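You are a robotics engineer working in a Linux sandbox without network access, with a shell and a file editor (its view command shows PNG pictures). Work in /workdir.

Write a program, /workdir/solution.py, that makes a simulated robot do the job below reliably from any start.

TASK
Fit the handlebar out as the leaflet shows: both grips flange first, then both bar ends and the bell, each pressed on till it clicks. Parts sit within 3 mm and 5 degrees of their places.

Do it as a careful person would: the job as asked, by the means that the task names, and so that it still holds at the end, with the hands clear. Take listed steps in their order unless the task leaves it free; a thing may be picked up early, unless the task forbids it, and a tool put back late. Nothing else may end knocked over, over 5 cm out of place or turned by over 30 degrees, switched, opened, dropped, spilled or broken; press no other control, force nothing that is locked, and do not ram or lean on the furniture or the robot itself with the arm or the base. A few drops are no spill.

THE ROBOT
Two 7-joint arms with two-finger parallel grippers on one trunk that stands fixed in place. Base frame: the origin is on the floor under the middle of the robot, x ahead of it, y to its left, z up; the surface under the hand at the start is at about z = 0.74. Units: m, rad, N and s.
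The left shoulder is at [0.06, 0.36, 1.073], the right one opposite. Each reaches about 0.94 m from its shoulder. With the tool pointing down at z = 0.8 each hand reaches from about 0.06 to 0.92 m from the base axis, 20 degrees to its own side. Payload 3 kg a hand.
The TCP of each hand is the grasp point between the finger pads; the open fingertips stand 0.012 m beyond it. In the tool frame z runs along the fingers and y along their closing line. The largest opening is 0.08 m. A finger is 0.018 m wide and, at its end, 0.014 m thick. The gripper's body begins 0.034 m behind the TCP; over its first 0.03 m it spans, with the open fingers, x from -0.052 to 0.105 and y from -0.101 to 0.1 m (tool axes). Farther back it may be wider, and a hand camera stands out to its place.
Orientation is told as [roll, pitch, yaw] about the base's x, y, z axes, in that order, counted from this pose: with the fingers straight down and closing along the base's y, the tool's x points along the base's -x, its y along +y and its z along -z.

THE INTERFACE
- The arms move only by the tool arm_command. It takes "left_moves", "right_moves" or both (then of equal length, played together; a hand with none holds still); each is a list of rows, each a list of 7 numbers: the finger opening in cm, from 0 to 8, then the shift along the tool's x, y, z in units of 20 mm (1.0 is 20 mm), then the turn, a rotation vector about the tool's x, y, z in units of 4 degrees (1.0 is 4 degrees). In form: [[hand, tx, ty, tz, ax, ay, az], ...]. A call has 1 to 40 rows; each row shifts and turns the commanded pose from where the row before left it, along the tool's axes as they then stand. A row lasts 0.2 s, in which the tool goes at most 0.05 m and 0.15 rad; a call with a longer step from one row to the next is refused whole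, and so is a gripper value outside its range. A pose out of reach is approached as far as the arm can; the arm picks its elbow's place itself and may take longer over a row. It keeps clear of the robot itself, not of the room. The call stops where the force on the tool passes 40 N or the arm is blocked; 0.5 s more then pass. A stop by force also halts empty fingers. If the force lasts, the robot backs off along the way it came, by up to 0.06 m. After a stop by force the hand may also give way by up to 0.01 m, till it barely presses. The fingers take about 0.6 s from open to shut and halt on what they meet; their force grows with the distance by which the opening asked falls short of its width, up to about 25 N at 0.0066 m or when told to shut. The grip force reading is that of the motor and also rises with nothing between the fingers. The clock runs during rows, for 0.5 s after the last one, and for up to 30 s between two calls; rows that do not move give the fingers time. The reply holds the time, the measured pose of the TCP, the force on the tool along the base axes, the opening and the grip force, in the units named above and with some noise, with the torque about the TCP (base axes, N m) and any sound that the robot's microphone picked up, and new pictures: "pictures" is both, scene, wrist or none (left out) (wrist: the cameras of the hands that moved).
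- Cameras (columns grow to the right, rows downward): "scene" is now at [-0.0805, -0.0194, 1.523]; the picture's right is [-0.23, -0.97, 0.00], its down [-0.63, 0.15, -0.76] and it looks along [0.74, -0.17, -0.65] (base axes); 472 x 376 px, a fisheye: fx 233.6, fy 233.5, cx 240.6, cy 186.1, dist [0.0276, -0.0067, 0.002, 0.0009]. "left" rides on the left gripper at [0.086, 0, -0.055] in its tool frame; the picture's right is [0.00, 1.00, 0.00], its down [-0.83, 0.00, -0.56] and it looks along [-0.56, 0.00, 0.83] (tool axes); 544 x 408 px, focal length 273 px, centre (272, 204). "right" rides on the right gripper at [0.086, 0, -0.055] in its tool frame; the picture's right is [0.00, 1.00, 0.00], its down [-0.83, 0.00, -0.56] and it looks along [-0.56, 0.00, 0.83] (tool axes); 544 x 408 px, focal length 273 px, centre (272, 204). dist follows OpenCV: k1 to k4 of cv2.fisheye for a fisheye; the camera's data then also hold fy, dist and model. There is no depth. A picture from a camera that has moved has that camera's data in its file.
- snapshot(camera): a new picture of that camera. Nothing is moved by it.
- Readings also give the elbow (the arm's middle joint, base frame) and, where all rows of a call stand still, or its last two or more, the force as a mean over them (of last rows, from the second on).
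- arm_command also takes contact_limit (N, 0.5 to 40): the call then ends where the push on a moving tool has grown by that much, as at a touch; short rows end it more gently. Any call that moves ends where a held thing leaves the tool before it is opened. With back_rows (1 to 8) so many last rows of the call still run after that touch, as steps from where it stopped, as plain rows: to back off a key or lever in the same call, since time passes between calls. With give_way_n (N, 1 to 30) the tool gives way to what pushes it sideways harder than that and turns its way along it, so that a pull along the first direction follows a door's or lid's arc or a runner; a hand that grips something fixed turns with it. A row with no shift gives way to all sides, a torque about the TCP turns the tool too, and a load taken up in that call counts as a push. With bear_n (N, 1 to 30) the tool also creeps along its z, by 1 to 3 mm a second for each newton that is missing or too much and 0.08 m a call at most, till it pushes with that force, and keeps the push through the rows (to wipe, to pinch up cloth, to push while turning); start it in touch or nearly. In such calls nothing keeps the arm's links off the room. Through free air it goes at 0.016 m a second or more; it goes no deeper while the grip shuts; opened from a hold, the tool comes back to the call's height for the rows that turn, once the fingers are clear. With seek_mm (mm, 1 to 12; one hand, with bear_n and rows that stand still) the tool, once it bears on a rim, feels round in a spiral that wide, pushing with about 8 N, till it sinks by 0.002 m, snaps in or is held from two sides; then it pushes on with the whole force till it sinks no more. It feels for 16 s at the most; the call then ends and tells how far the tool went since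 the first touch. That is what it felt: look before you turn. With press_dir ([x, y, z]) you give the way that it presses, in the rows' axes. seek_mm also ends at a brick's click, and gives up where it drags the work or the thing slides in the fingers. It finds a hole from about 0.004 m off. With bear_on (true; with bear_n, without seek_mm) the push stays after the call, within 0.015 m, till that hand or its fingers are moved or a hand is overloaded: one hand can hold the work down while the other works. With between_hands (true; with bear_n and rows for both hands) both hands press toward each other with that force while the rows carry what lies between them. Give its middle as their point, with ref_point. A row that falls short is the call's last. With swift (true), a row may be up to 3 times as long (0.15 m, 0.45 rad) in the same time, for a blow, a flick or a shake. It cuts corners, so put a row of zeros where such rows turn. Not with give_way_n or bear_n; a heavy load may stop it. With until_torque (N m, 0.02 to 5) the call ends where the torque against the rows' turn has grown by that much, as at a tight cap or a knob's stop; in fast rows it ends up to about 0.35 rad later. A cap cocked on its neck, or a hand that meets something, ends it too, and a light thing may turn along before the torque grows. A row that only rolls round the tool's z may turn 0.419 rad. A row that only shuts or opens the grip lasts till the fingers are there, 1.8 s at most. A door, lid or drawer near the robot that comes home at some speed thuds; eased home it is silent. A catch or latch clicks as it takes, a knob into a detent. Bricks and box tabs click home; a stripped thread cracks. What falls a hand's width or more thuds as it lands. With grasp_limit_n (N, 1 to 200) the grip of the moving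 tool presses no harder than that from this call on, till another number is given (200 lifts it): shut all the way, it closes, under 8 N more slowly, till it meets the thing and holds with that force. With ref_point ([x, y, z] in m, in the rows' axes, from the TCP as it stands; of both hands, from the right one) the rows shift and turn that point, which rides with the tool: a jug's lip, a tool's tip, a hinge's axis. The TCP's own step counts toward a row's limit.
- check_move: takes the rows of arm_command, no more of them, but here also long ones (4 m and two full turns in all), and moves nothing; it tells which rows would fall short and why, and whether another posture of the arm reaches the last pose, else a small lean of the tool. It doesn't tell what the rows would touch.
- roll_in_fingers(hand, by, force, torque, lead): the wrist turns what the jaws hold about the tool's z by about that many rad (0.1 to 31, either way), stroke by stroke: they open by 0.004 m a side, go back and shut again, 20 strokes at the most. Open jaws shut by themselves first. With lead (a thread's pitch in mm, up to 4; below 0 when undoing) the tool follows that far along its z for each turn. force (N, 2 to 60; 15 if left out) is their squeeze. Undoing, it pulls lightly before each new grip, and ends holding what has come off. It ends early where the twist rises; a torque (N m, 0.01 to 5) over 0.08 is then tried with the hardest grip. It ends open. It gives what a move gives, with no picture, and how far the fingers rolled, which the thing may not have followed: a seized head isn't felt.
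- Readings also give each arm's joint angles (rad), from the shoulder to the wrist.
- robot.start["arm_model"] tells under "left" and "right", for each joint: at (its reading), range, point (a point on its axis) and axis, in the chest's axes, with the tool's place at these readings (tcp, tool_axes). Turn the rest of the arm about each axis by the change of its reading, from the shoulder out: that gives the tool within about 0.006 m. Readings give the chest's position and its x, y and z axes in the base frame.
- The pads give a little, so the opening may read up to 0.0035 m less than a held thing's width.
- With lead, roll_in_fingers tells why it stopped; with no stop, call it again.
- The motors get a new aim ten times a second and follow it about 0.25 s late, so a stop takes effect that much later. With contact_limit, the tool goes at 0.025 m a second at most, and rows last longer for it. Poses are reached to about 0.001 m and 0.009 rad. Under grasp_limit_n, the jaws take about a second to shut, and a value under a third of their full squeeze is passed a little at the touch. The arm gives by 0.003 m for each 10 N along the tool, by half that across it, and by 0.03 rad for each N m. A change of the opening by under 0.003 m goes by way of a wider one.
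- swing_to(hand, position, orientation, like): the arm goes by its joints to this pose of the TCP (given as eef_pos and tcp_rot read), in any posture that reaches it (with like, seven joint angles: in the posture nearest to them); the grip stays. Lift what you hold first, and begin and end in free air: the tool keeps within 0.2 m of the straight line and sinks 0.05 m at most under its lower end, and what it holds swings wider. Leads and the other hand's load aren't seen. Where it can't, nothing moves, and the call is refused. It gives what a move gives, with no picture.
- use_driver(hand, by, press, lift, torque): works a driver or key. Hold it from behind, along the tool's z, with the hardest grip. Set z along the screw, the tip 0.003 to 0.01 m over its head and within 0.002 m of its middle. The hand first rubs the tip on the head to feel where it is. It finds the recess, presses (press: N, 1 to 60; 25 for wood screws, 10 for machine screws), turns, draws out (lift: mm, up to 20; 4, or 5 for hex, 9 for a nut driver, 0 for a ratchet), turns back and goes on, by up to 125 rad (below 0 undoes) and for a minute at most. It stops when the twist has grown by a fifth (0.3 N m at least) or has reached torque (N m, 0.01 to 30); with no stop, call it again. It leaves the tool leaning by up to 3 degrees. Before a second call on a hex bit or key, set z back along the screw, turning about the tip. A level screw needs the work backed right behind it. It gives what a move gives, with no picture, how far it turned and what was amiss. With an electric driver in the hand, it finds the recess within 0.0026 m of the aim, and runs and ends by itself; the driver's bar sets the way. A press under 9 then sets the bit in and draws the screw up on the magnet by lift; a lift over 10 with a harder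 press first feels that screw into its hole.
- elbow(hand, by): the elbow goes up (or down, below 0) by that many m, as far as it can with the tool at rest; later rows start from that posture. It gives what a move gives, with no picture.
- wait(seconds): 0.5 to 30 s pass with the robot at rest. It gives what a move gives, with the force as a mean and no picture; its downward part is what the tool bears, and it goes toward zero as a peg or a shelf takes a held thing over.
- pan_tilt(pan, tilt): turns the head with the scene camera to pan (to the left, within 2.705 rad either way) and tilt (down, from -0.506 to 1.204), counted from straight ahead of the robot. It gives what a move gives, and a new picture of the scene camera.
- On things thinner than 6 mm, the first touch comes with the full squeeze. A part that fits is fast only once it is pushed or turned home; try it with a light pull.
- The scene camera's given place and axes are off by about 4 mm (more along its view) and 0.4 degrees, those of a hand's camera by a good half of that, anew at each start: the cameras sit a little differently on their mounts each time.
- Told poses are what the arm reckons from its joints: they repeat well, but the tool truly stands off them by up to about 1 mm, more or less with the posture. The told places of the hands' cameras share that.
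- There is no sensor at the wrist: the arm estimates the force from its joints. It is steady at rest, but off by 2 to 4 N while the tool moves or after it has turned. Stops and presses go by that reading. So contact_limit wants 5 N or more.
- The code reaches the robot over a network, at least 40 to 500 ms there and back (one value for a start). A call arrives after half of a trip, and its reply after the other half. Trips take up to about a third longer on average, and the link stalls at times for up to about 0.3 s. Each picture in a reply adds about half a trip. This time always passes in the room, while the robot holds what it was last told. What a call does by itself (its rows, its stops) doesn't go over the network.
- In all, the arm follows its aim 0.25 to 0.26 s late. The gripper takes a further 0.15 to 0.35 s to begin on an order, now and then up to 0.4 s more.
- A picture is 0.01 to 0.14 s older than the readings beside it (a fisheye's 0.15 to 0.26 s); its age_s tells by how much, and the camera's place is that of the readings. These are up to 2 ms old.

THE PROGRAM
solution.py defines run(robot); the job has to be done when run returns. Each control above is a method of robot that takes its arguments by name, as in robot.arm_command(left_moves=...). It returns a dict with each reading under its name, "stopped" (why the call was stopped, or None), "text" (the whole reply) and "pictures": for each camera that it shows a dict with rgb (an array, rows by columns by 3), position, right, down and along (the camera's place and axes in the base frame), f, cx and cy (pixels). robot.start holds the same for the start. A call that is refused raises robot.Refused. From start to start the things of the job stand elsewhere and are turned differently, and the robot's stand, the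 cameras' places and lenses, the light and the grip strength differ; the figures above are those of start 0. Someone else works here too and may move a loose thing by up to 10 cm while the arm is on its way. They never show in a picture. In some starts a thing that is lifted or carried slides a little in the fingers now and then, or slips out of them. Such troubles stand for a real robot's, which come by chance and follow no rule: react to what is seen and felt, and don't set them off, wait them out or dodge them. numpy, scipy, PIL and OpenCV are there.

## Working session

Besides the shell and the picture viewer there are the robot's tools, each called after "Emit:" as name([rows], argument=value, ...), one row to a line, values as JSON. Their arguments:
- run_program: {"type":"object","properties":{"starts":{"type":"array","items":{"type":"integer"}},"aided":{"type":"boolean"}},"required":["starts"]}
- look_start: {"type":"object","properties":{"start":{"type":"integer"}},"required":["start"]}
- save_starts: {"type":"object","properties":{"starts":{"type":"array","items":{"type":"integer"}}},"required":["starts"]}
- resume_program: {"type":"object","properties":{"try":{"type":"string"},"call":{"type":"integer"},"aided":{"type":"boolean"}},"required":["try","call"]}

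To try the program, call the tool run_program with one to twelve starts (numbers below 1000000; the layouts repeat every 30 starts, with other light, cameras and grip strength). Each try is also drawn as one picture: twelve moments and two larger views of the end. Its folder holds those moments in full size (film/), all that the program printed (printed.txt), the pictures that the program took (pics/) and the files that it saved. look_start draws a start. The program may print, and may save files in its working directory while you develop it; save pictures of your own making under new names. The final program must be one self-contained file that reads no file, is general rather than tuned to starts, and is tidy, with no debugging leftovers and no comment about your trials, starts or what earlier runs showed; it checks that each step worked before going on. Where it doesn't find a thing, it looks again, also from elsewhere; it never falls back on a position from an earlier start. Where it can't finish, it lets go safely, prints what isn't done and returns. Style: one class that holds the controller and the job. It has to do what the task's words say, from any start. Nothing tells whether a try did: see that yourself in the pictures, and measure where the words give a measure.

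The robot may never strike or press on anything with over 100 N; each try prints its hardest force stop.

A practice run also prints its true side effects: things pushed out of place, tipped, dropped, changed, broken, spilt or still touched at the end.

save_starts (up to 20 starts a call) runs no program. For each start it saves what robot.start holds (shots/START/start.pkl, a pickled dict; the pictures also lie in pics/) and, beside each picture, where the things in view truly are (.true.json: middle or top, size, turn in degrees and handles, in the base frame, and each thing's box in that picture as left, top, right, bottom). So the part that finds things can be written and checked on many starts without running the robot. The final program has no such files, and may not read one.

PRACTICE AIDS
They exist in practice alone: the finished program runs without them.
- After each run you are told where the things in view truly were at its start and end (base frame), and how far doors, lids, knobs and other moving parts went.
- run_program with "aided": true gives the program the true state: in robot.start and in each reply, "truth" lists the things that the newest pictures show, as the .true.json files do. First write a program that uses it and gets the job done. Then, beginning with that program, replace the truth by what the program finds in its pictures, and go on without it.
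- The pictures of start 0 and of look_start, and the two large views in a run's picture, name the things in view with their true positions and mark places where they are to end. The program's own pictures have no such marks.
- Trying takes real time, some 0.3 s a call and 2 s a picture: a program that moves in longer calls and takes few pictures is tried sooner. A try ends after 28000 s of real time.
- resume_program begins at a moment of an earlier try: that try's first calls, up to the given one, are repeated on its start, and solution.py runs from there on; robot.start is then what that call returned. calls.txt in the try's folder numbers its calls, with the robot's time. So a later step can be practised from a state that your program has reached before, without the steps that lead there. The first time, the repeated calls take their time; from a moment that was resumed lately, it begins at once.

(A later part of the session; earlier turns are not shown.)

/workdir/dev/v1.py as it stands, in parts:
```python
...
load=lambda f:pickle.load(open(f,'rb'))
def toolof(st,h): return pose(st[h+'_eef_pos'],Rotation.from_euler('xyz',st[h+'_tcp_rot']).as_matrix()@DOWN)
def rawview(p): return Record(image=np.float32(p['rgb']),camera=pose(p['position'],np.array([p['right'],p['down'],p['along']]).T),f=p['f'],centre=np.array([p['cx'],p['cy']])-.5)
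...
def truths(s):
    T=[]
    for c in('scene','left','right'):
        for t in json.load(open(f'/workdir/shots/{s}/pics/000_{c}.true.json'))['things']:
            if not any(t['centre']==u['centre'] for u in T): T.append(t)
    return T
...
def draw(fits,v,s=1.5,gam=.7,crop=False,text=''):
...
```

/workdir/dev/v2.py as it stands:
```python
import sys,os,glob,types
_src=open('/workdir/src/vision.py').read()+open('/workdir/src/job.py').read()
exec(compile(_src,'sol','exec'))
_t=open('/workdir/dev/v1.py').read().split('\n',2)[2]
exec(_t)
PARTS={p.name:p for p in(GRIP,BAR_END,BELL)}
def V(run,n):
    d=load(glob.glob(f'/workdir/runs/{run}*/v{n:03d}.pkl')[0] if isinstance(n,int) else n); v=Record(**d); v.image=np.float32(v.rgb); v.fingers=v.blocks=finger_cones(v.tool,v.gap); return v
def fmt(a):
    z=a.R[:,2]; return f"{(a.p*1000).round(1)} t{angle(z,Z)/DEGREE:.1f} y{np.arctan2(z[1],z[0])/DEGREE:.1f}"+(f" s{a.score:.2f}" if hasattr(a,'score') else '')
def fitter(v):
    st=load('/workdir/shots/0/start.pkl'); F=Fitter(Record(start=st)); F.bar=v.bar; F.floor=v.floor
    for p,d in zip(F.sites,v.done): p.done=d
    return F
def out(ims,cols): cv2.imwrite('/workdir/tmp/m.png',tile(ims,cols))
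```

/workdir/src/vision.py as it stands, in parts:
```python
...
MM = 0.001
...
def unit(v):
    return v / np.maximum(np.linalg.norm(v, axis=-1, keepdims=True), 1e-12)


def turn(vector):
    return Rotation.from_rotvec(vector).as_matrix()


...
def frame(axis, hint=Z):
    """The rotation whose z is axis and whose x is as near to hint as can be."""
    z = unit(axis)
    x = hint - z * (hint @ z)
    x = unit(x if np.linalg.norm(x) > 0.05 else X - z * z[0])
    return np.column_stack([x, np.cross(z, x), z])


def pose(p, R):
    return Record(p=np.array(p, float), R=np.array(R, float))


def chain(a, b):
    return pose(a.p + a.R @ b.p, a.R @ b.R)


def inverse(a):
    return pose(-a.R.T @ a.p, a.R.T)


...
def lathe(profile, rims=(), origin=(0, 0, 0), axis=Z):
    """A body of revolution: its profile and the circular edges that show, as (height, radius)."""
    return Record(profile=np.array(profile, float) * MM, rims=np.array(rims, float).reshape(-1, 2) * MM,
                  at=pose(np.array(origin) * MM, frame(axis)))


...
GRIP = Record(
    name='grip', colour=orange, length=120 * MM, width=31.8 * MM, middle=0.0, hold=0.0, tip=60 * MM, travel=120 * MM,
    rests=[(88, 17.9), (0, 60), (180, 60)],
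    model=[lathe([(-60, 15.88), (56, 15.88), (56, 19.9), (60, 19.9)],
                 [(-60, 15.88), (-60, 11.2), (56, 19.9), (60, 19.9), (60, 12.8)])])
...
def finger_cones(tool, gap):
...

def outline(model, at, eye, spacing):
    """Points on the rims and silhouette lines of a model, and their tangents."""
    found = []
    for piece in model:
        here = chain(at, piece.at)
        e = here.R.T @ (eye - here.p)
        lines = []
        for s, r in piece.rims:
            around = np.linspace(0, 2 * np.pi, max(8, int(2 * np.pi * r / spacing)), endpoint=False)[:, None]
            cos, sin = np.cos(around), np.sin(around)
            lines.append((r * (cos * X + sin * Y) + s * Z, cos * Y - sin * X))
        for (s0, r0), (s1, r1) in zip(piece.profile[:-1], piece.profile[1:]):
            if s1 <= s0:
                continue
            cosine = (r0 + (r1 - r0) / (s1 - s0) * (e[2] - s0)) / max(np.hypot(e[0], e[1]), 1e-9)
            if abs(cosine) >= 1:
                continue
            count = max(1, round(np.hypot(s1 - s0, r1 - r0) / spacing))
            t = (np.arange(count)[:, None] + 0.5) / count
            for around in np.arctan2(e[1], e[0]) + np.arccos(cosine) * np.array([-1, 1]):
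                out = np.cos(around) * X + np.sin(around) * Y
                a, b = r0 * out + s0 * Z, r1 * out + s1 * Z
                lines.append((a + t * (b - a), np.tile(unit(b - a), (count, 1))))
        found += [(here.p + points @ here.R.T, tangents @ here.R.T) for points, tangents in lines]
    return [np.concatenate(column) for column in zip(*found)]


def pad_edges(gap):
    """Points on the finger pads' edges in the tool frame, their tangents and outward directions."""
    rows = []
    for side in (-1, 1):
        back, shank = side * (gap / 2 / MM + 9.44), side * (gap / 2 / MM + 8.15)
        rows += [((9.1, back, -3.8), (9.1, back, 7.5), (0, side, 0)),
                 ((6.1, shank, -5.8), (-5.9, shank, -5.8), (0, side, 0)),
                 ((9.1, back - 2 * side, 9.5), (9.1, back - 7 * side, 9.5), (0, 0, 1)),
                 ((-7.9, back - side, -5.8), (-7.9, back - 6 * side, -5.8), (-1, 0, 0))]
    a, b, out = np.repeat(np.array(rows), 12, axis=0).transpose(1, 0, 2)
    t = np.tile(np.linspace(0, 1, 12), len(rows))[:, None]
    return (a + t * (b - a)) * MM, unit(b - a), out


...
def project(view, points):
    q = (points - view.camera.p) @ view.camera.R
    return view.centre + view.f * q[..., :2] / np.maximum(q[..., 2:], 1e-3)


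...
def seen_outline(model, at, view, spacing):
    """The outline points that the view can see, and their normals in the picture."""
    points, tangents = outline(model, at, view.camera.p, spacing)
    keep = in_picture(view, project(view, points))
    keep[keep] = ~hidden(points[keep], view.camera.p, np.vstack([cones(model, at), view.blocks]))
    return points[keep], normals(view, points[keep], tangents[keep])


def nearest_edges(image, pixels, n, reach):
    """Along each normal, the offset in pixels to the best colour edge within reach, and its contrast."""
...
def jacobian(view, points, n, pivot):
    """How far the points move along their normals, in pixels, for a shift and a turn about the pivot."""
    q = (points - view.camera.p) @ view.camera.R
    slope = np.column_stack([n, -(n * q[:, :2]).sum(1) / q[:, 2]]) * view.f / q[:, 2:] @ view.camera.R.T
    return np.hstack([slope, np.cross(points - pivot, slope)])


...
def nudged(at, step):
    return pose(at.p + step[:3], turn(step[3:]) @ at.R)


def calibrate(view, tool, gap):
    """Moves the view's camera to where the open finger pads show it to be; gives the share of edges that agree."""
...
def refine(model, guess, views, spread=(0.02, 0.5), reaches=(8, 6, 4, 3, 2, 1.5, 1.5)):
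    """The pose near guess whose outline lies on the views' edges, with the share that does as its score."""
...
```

View /workdir/tmp/m.png

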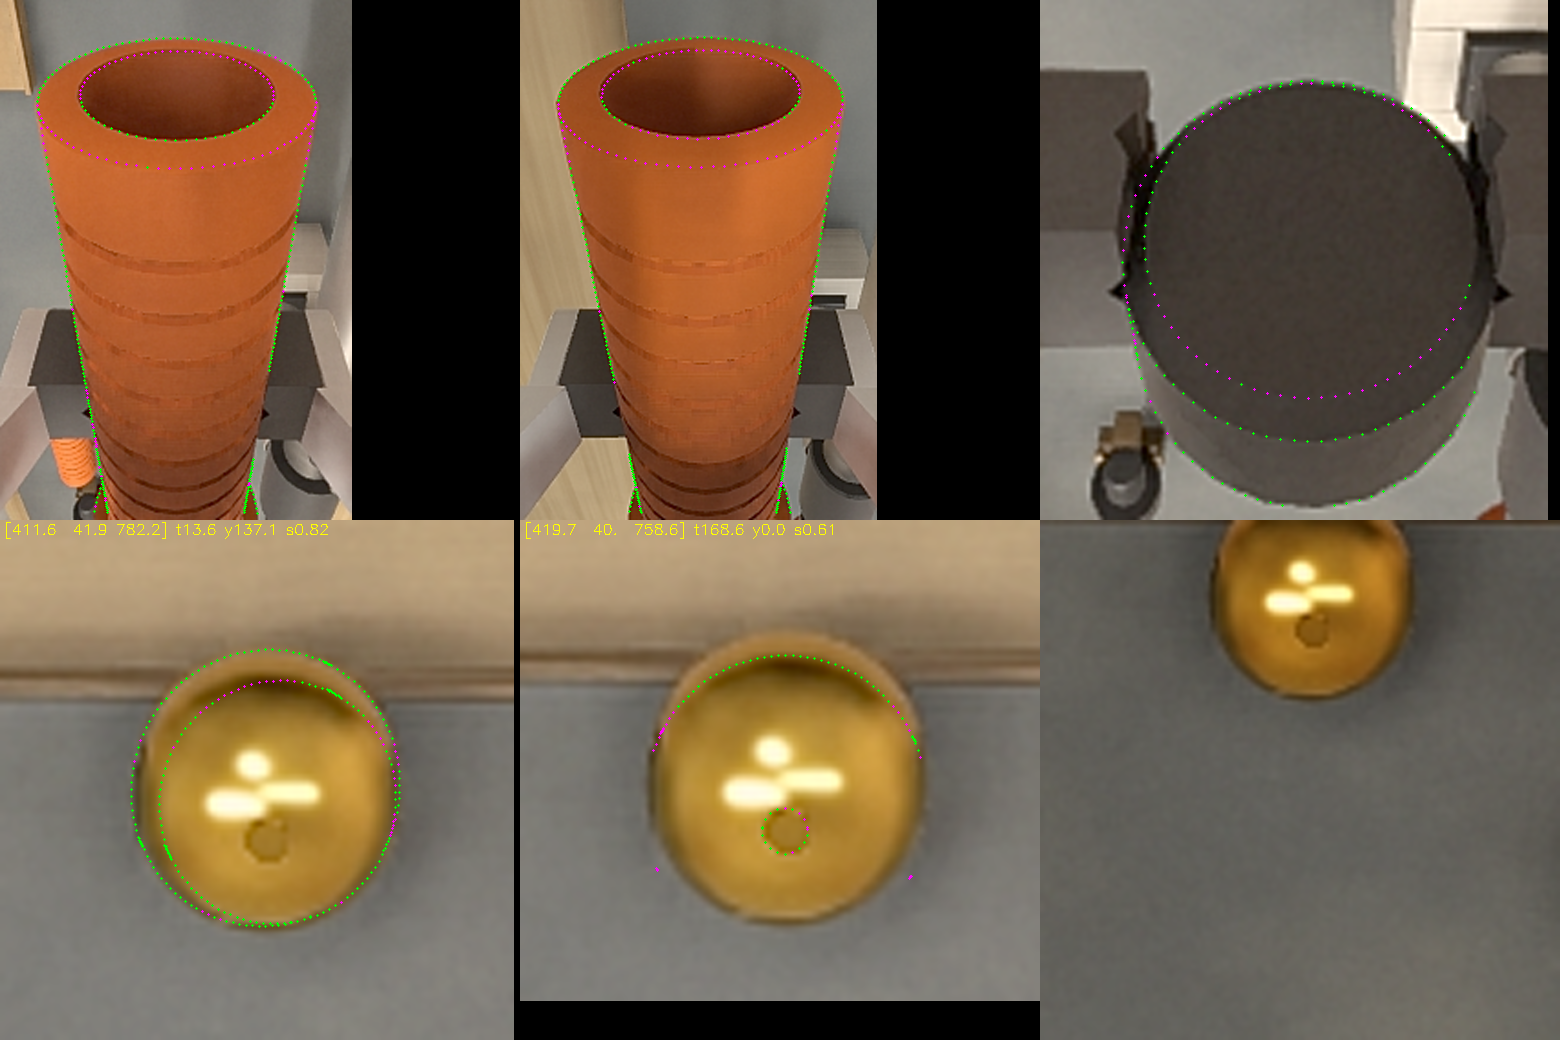

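```bash
cd /workdir/src; python - <<'EOF'
s=open('vision.py').read()
a=s.index('def outline('); b=s.index('def pad_edges')
s=s[:a]+'''def outline(model, at, eye, spacing):
    """Points on the rims and the silhouette of a model, and their tangents."""
    found = []
    for piece in model:
        here = chain(at, piece.at)
        e = here.R.T @ (eye - here.p)
        rise, flare = np.diff(piece.profile, axis=0).T
        s, r = piece.profile[:-1].T
        # A strip of the surface faces the eye within this angle of the eye's bearing.
        facing = np.arccos(np.clip((r * rise + flare * (e[2] - s))
                                   / np.maximum(np.hypot(e[0], e[1]) * rise, 1e-12), -1, 1))
        runs = [(rim, rim, 0, np.pi) for rim in piece.rims]
        runs += [(a, b, limb, limb) for a, b, limb in zip(piece.profile, piece.profile[1:], facing) if 0 < limb < np.pi]
        runs += [(corner, corner, one, other) for corner, one, other in zip(piece.profile[1:], facing, facing[1:])
                 if one != other and not (piece.rims == corner).all(1).any()]
        for (a, b, first, last), side in product(runs, (-1, 1)):
            count = round((np.linalg.norm(b - a) + a[1] * abs(last - first)) / spacing)
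            t = (np.arange(count)[:, None] + 0.5) / max(count, 1)
            around = np.arctan2(e[1], e[0]) + side * (first + t * (last - first))
            out = np.cos(around) * X + np.sin(around) * Y
            height, radius = np.hsplit(a + t * (b - a), 2)
            tangents = out @ [Y, -X, 0 * Z] if first != last else unit((b - a)[0] * Z + (b - a)[1] * out)
            found.append((here.p + (radius * out + height * Z) @ here.R.T, tangents @ here.R.T))
    return [np.concatenate(column) for column in zip(*found)]


'''+s[b:]
open('vision.py','w').write(s)
EOF
cd ../dev; cat > t10.py <<'EOF'
from v2 import *
for s in(0,3,13):
  st=load(f'/workdir/shots/{s}/start.pkl'); T=truths(s)
  for h,sg in(('left',1),('right',-1)):
    v=rawview(st['pictures'][h]); told=v.camera; t=toolof(st,h); calibrate(v,t,.0801); fix=chain(inverse(told),v.camera); rigid=chain(inverse(t),v.camera)
    c=max((np.array(t['centre']) for t in T if 'grip' in t['name']),key=lambda c:sg*c[1])
    for mode in('told','rigid'):
        vs=[]
        for n in'g0 g1 g2 g3 g4 g5 g6 g7 b0 far'.split():
            p=load(f'/workdir/runs/007_start{s}/snap_{n}_{h}.pkl'); v=rawview(p); v.tool=toolof(p['reading'],h)
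            v.camera=chain(v.camera,fix) if mode=='told' else chain(v.tool,rigid); v.blocks=finger_cones(v.tool,.08); vs.append(v)
        f=refine(GRIP.model,pose(c,frame(-sg*Y)),vs); P=np.array([refine(GRIP.model,f,[v]).p for v in vs[:8]])
        print(s,h,mode,f'{f.score:.2f}',(f.p-c)*1000,'scatter',P.std(0)*1000)
EOF
python t10.py
```

```text
0 left told 0.59 [ 0.41 -0.95  0.27] scatter [0.52 0.5  0.25]
0 left rigid 0.76 [ 0.06 -0.55  0.38] scatter [0.26 0.25 0.15]
0 right told 0.57 [-0.21  0.55 -0.44] scatter [0.45 0.49 0.26]
0 right rigid 0.73 [-0.53  0.74 -0.41] scatter [0.27 0.24 0.24]
3 left told 0.57 [ 0.69 -1.41 -1.21] scatter [0.6  0.34 0.39]
3 left rigid 0.75 [ 0.22 -0.84 -0.44] scatter [0.34 0.2  0.33]
3 right told 0.66 [-0.09 -0.57  0.02] scatter [0.48 0.67 0.27]
3 right rigid 0.79 [-0.09 -0.45 -0.43] scatter [0.24 0.25 0.19]
13 left told 0.55 [-1.37  0.65  1.82] scatter [1.02 0.98 0.66]
13 left rigid 0.81 [ 0.15 -0.16  0.23] scatter [0.42 0.31 0.58]
13 right told 0.71 [ 0.09  0.47 -0.36] scatter [0.51 0.28 0.37]
13 right rigid 0.78 [ 0.5   0.63 -0.11] scatter [0.34 0.19 0.33]
```

```bash
cd /workdir/dev; cat > t11.py <<'EOF'
from v2 import *
from scipy.spatial import cKDTree
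def views(s,h,names):
    st=load(f'/workdir/shots/{s}/start.pkl'); v=rawview(st['pictures'][h]); t=toolof(st,h); calibrate(v,t,.0801); rigid=chain(inverse(t),v.camera); vs=[]
    for n in names.split():
        p=load(f'/workdir/runs/007_start{s}/snap_{n}_{h}.pkl'); v=rawview(p); v.tool=toolof(p['reading'],h); v.camera=chain(v.tool,rigid); v.blocks=finger_cones(v.tool,.08); vs.append(v)
    return vs
def dimfit(make,d0,groups,reaches=(4,3,2,1.5,1.5,1.5)):
    d=np.array(d0,float); nd=len(d); P=[g[0] for g in groups]; drift=np.zeros(nd+6*len(P))
    pri=np.r_[np.ones(nd),np.concatenate([np.repeat(g[2],3)**-2. for g in groups])]
    for reach in reaches:
        Js=[];ms=[];ws=[]
        for gi,(at,g) in enumerate(zip(P,groups)):
            for v in g[1]:
                sp=np.clip(3*np.linalg.norm(at.p-v.camera.p)/v.f,MM,3*MM); pts,n=seen_outline(make(d),at,v,sp)
                if not len(pts): continue
                off,con=nearest_edges(v.image,project(v,pts),n,reach)
                J=np.zeros((len(pts),len(drift))); J[:,nd+6*gi:nd+6*gi+6]=jacobian(v,pts,n,at.p)
                for k in range(nd):
                    e=d.copy(); e[k]+=1e-4; q,_=outline(make(e),at,v.camera.p,sp); dist,j=cKDTree(q).query(pts)
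                    J[:,k]=((project(v,q[j])-project(v,pts))*n).sum(1)/1e-4*(dist<2e-6)
                Js.append(J);ms.append(off);ws.append(np.clip(con/12,0,1)**2/4)
        J=np.vstack(Js);m=np.concatenate(ms);w0=np.concatenate(ws); step=np.zeros(len(drift)); sc=max(.5,reach/3)
        for sh in(4,2,1.4,1,1):
            w=w0/(1+((m-J@step)/(sc*sh))**2)**2/sc**2; H=J.T*w@J+np.diag(pri); step=np.linalg.solve(H,J.T@(w*m)-pri*drift)
        drift+=step; d+=step[:nd]; P=[nudged(a,step[nd+6*i:nd+6*i+6]) for i,a in enumerate(P)]
    print('dims',d,'+-',np.sqrt(np.diag(np.linalg.inv(H)))[:nd],'inl',np.mean(abs(m-J@step)<.8)); return d,P
def cen(s,name,sg=1): return max((np.array(t['centre']) for t in truths(s) if name in t['name']),key=lambda c:sg*c[1])
if __name__=='__main__':
  S=(0,3,13); HS=(('left',1),('right',-1))
  mk=lambda d:[lathe([(-d[0],d[1]),(d[2],d[1]),(d[2],d[3]),(d[0],d[3])],[(-d[0],d[1]),(-d[0],d[4]),(d[2],d[3]),(d[0],d[3]),(d[0],d[5])])]
  dimfit(mk,[60,15.88,56,19.9,11.2,12.8],[(pose(cen(s,'grip',g),frame(-g*Y)),views(s,h,'g0 g1 g2 g3 g4 g5 g6 g7'),(.01,.1)) for s in S for h,g in HS])
  def mk(d):
    p=[(-d[0],d[1]),(-d[2],d[3]),(0,d[3]),(0,d[4]),(d[5],d[4]),(d[6],d[7])]; return [lathe(p,p[:3]+p[4:])]
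  dimfit(mk,[13.17,13.7,11.08,15.64,8.58,16.45,17.97,7.03],[(pose(cen(s,'bar end',g)+g*2.4*MM*Y,frame(-g*Y)),views(s,h,'p0 p1 p2 p3'),(.01,.1)) for s in S for h,g in HS])
  def mk(d):
    dome=[(-d[0]-d[1]*np.sin(a),d[2]*np.cos(a)) for a in np.radians([81,68,55,41,27,13,0])]
    return [lathe([(-d[3],d[4]),(dome[0][0],d[4])]+dome+[(-10.6,d[2]),(-10.6,d[5]),(-d[6],d[5])],[(-d[3],d[4]),(-10.6,d[2]),(-d[6],d[5])])]
  G=[(pose(cen(s,'bell')-16*MM*Z,turn(np.pi*Y)),views(s,'left','l0 l1 l2 l3 l4'),(.01,.003)) for s in S]
  d,P=dimfit(mk,[17.4,15.5,19.95,34,2.96,16.9,0],G,(5,4,3,2,2,1.5,1.5)); print([fmt(p) for p in P]); print((mk(d)[0].profile*1000).round(1).tolist())
  out([draw([(mk(d),p)],v,crop=310) for p,g in zip(P,G) for v in g[1]],5)
  def mk(d):
    rg=lambda a,b,r: lathe([(a,r),(b,r)],list(product((a,b),(r,d[1]))),axis=Y)
    return [lathe([(-d[0],d[1]),(d[0],d[1])],list(product((-d[0],d[0]),(d[1],d[2]))),axis=Y),rg(-d[4],-d[3],d[5]),rg(d[3],d[4],d[5]),rg(-d[6],d[6],d[7]),rg(d[8]-d[9],d[8]+d[9],d[10]),
      lathe([(8,d[11]),(d[12],d[11]),(d[12],d[13]),(d[14],d[13])],[(d[12],d[11]),(d[12],d[13]),(d[14],d[13])],origin=(0,d[8],0)),lathe([(-85,d[15]),(-12,d[15])])]
  d,P=dimfit(mk,[210.4,11.06,8.88,86.5,91.2,14.07,23.6,16.06,55.5,7.84,13.15,8.84,17.2,3.96,26.7,14.85],[(pose(cen(s,'silver')+.05*Z,np.eye(3)),views(s,'left','b1 b2 b3 b4 b5 b6 b7 n0 n1 n2 n3 n4 n5')+views(s,'right','b1 b2 b3 b4 b5 b6 b7'),(.01,.1)) for s in S]); print([fmt(p) for p in P])
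EOF
python t11.py
```

```text
dims [59.93 15.85 55.87 19.85 11.1  14.77] +- [0.01 0.01 0.02 0.02 0.05 0.37] inl 0.8318009734991888
dims [13.15 13.78 11.1  15.69  8.52 16.55 18.02  7.04] +- [0.04 0.04 0.04 0.02 0.03 0.05 0.05 0.06] inl 0.8292445482866043
dims [17.52 15.88 19.92 34.18  3.02 17.1   0.56] +- [0.24 0.23 0.04 0.1  0.05 0.07 0.15] inl 0.7684943429068756
['[416.8  40.  752.1] t179.9 y-161.3', '[533.8  57.9 751.7] t180.0 y170.9', '[548.  192.1 752. ] t179.9 y-45.7']
[[-34.2, 3.0], [-33.2, 3.0], [-33.2, 3.1], [-32.2, 7.5], [-30.5, 11.4], [-27.9, 15.0], [-24.7, 17.7], [-21.1, 19.4], [-17.5, 19.9], [-10.6, 19.9], [-10.6, 17.1], [-0.6, 17.1]]
dims [211.53  11.14   8.91  87.44  92.11  14.19  23.91  16.15  56.12   7.94  13.24   8.9   17.31   4.05  26.82  14.9 ] +- [0.03 0.01 0.03 0.03 0.03 0.02 0.03 0.02 0.03 0.03 0.03 0.03 0.06 0.04 0.06 0.03] inl 0.7972823738416479
['[625.7 -20.2 877.3] t0.3 y-5.7', '[726.   29.5 876.6] t0.1 y27.2', '[726.1 -70.  877.2] t0.1 y169.6']
```

View /workdir/tmp/m.png

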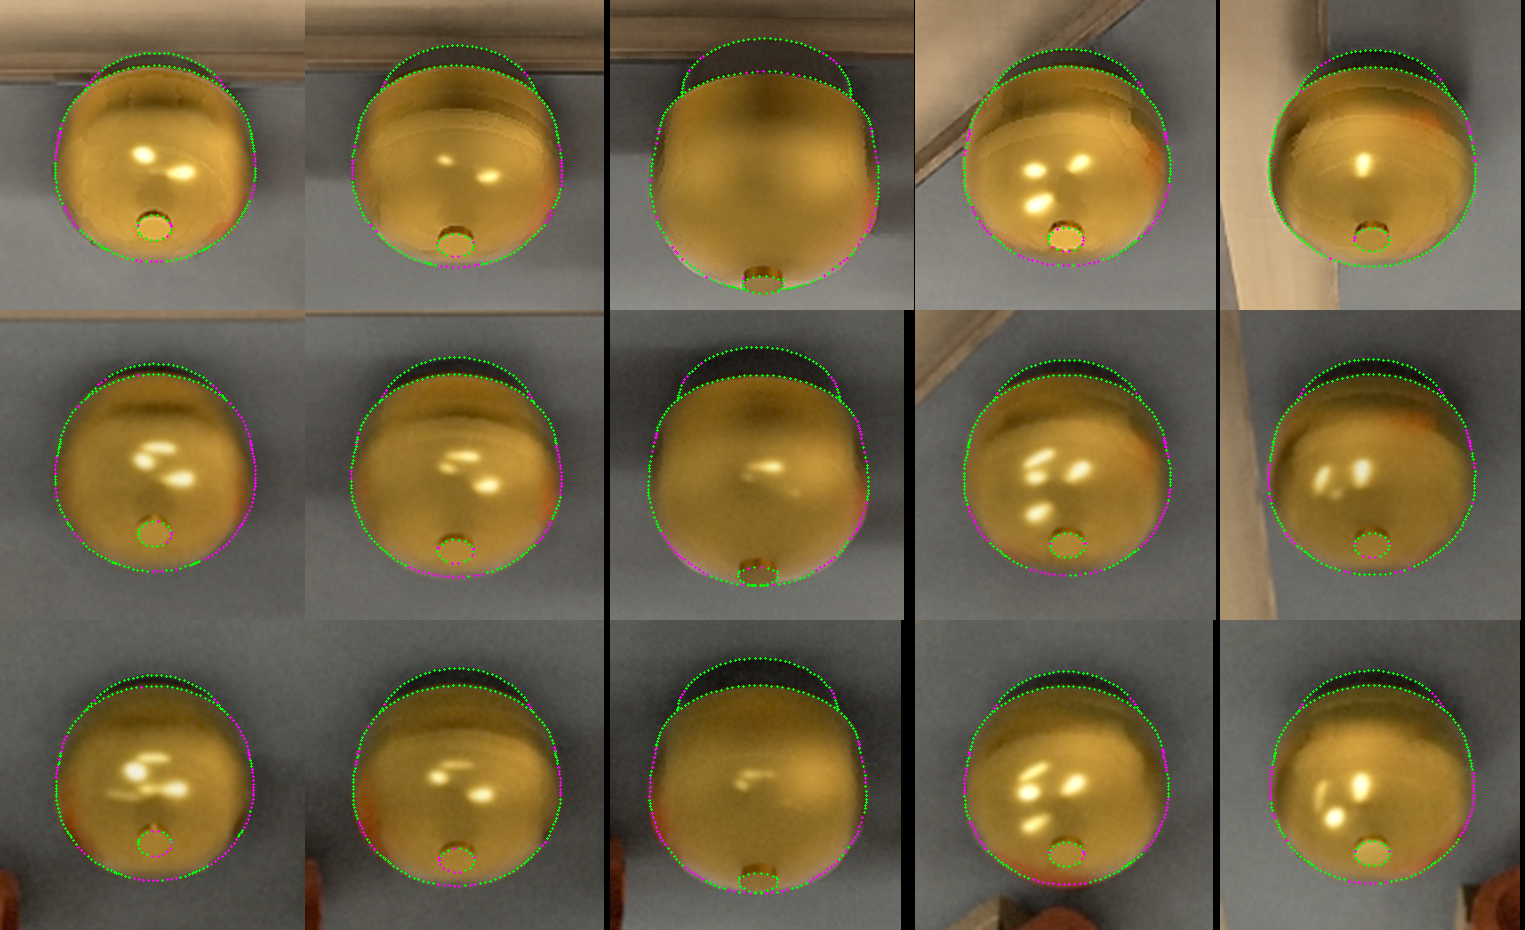

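```bash
cd /workdir/dev; cat > t12.py <<'EOF'
from v2 import *
ims=[]
for n in (33,34,82,83,94,112,224):
    fs=glob.glob(f'/workdir/runs/009_start0/v{n:03d}.pkl')
    if not fs: continue
    v=V('009',n); sg=1 if v.hand=='left' else -1
    im=cv2.resize(v.rgb[:,:,::-1],None,fx=3,fy=3,interpolation=cv2.INTER_CUBIC)
    for c,size in (([.485,-.02+sg*.17,.752],(32,84,12)),([.485,-.02+sg*.319,.752],(28,24,12))):
        C=np.array(c)+np.array(list(product((-.5,.5),(-.5,.5),(0,1))))*size*MM; uv=(project(v,C)+.5)*3
        for i,j in product(range(8),range(8)):
            if i<j and bin(i^j).count('1')==1: cv2.line(im,tuple(uv[i].astype(int)),tuple(uv[j].astype(int)),(0,255,0),1)
        lo=np.clip(uv.min(0)-30,0,None).astype(int); hi=(uv.max(0)+30).astype(int)
        if (hi>0).all() and (hi<im.shape[1::-1]).all(): ims.append(im[lo[1]:hi[1],lo[0]:hi[0]].copy())
out([cv2.resize(i,None,fx=380/max(i.shape),fy=380/max(i.shape)) for i in ims],4)
EOF
python t12.py
```

```text
(no output)
```

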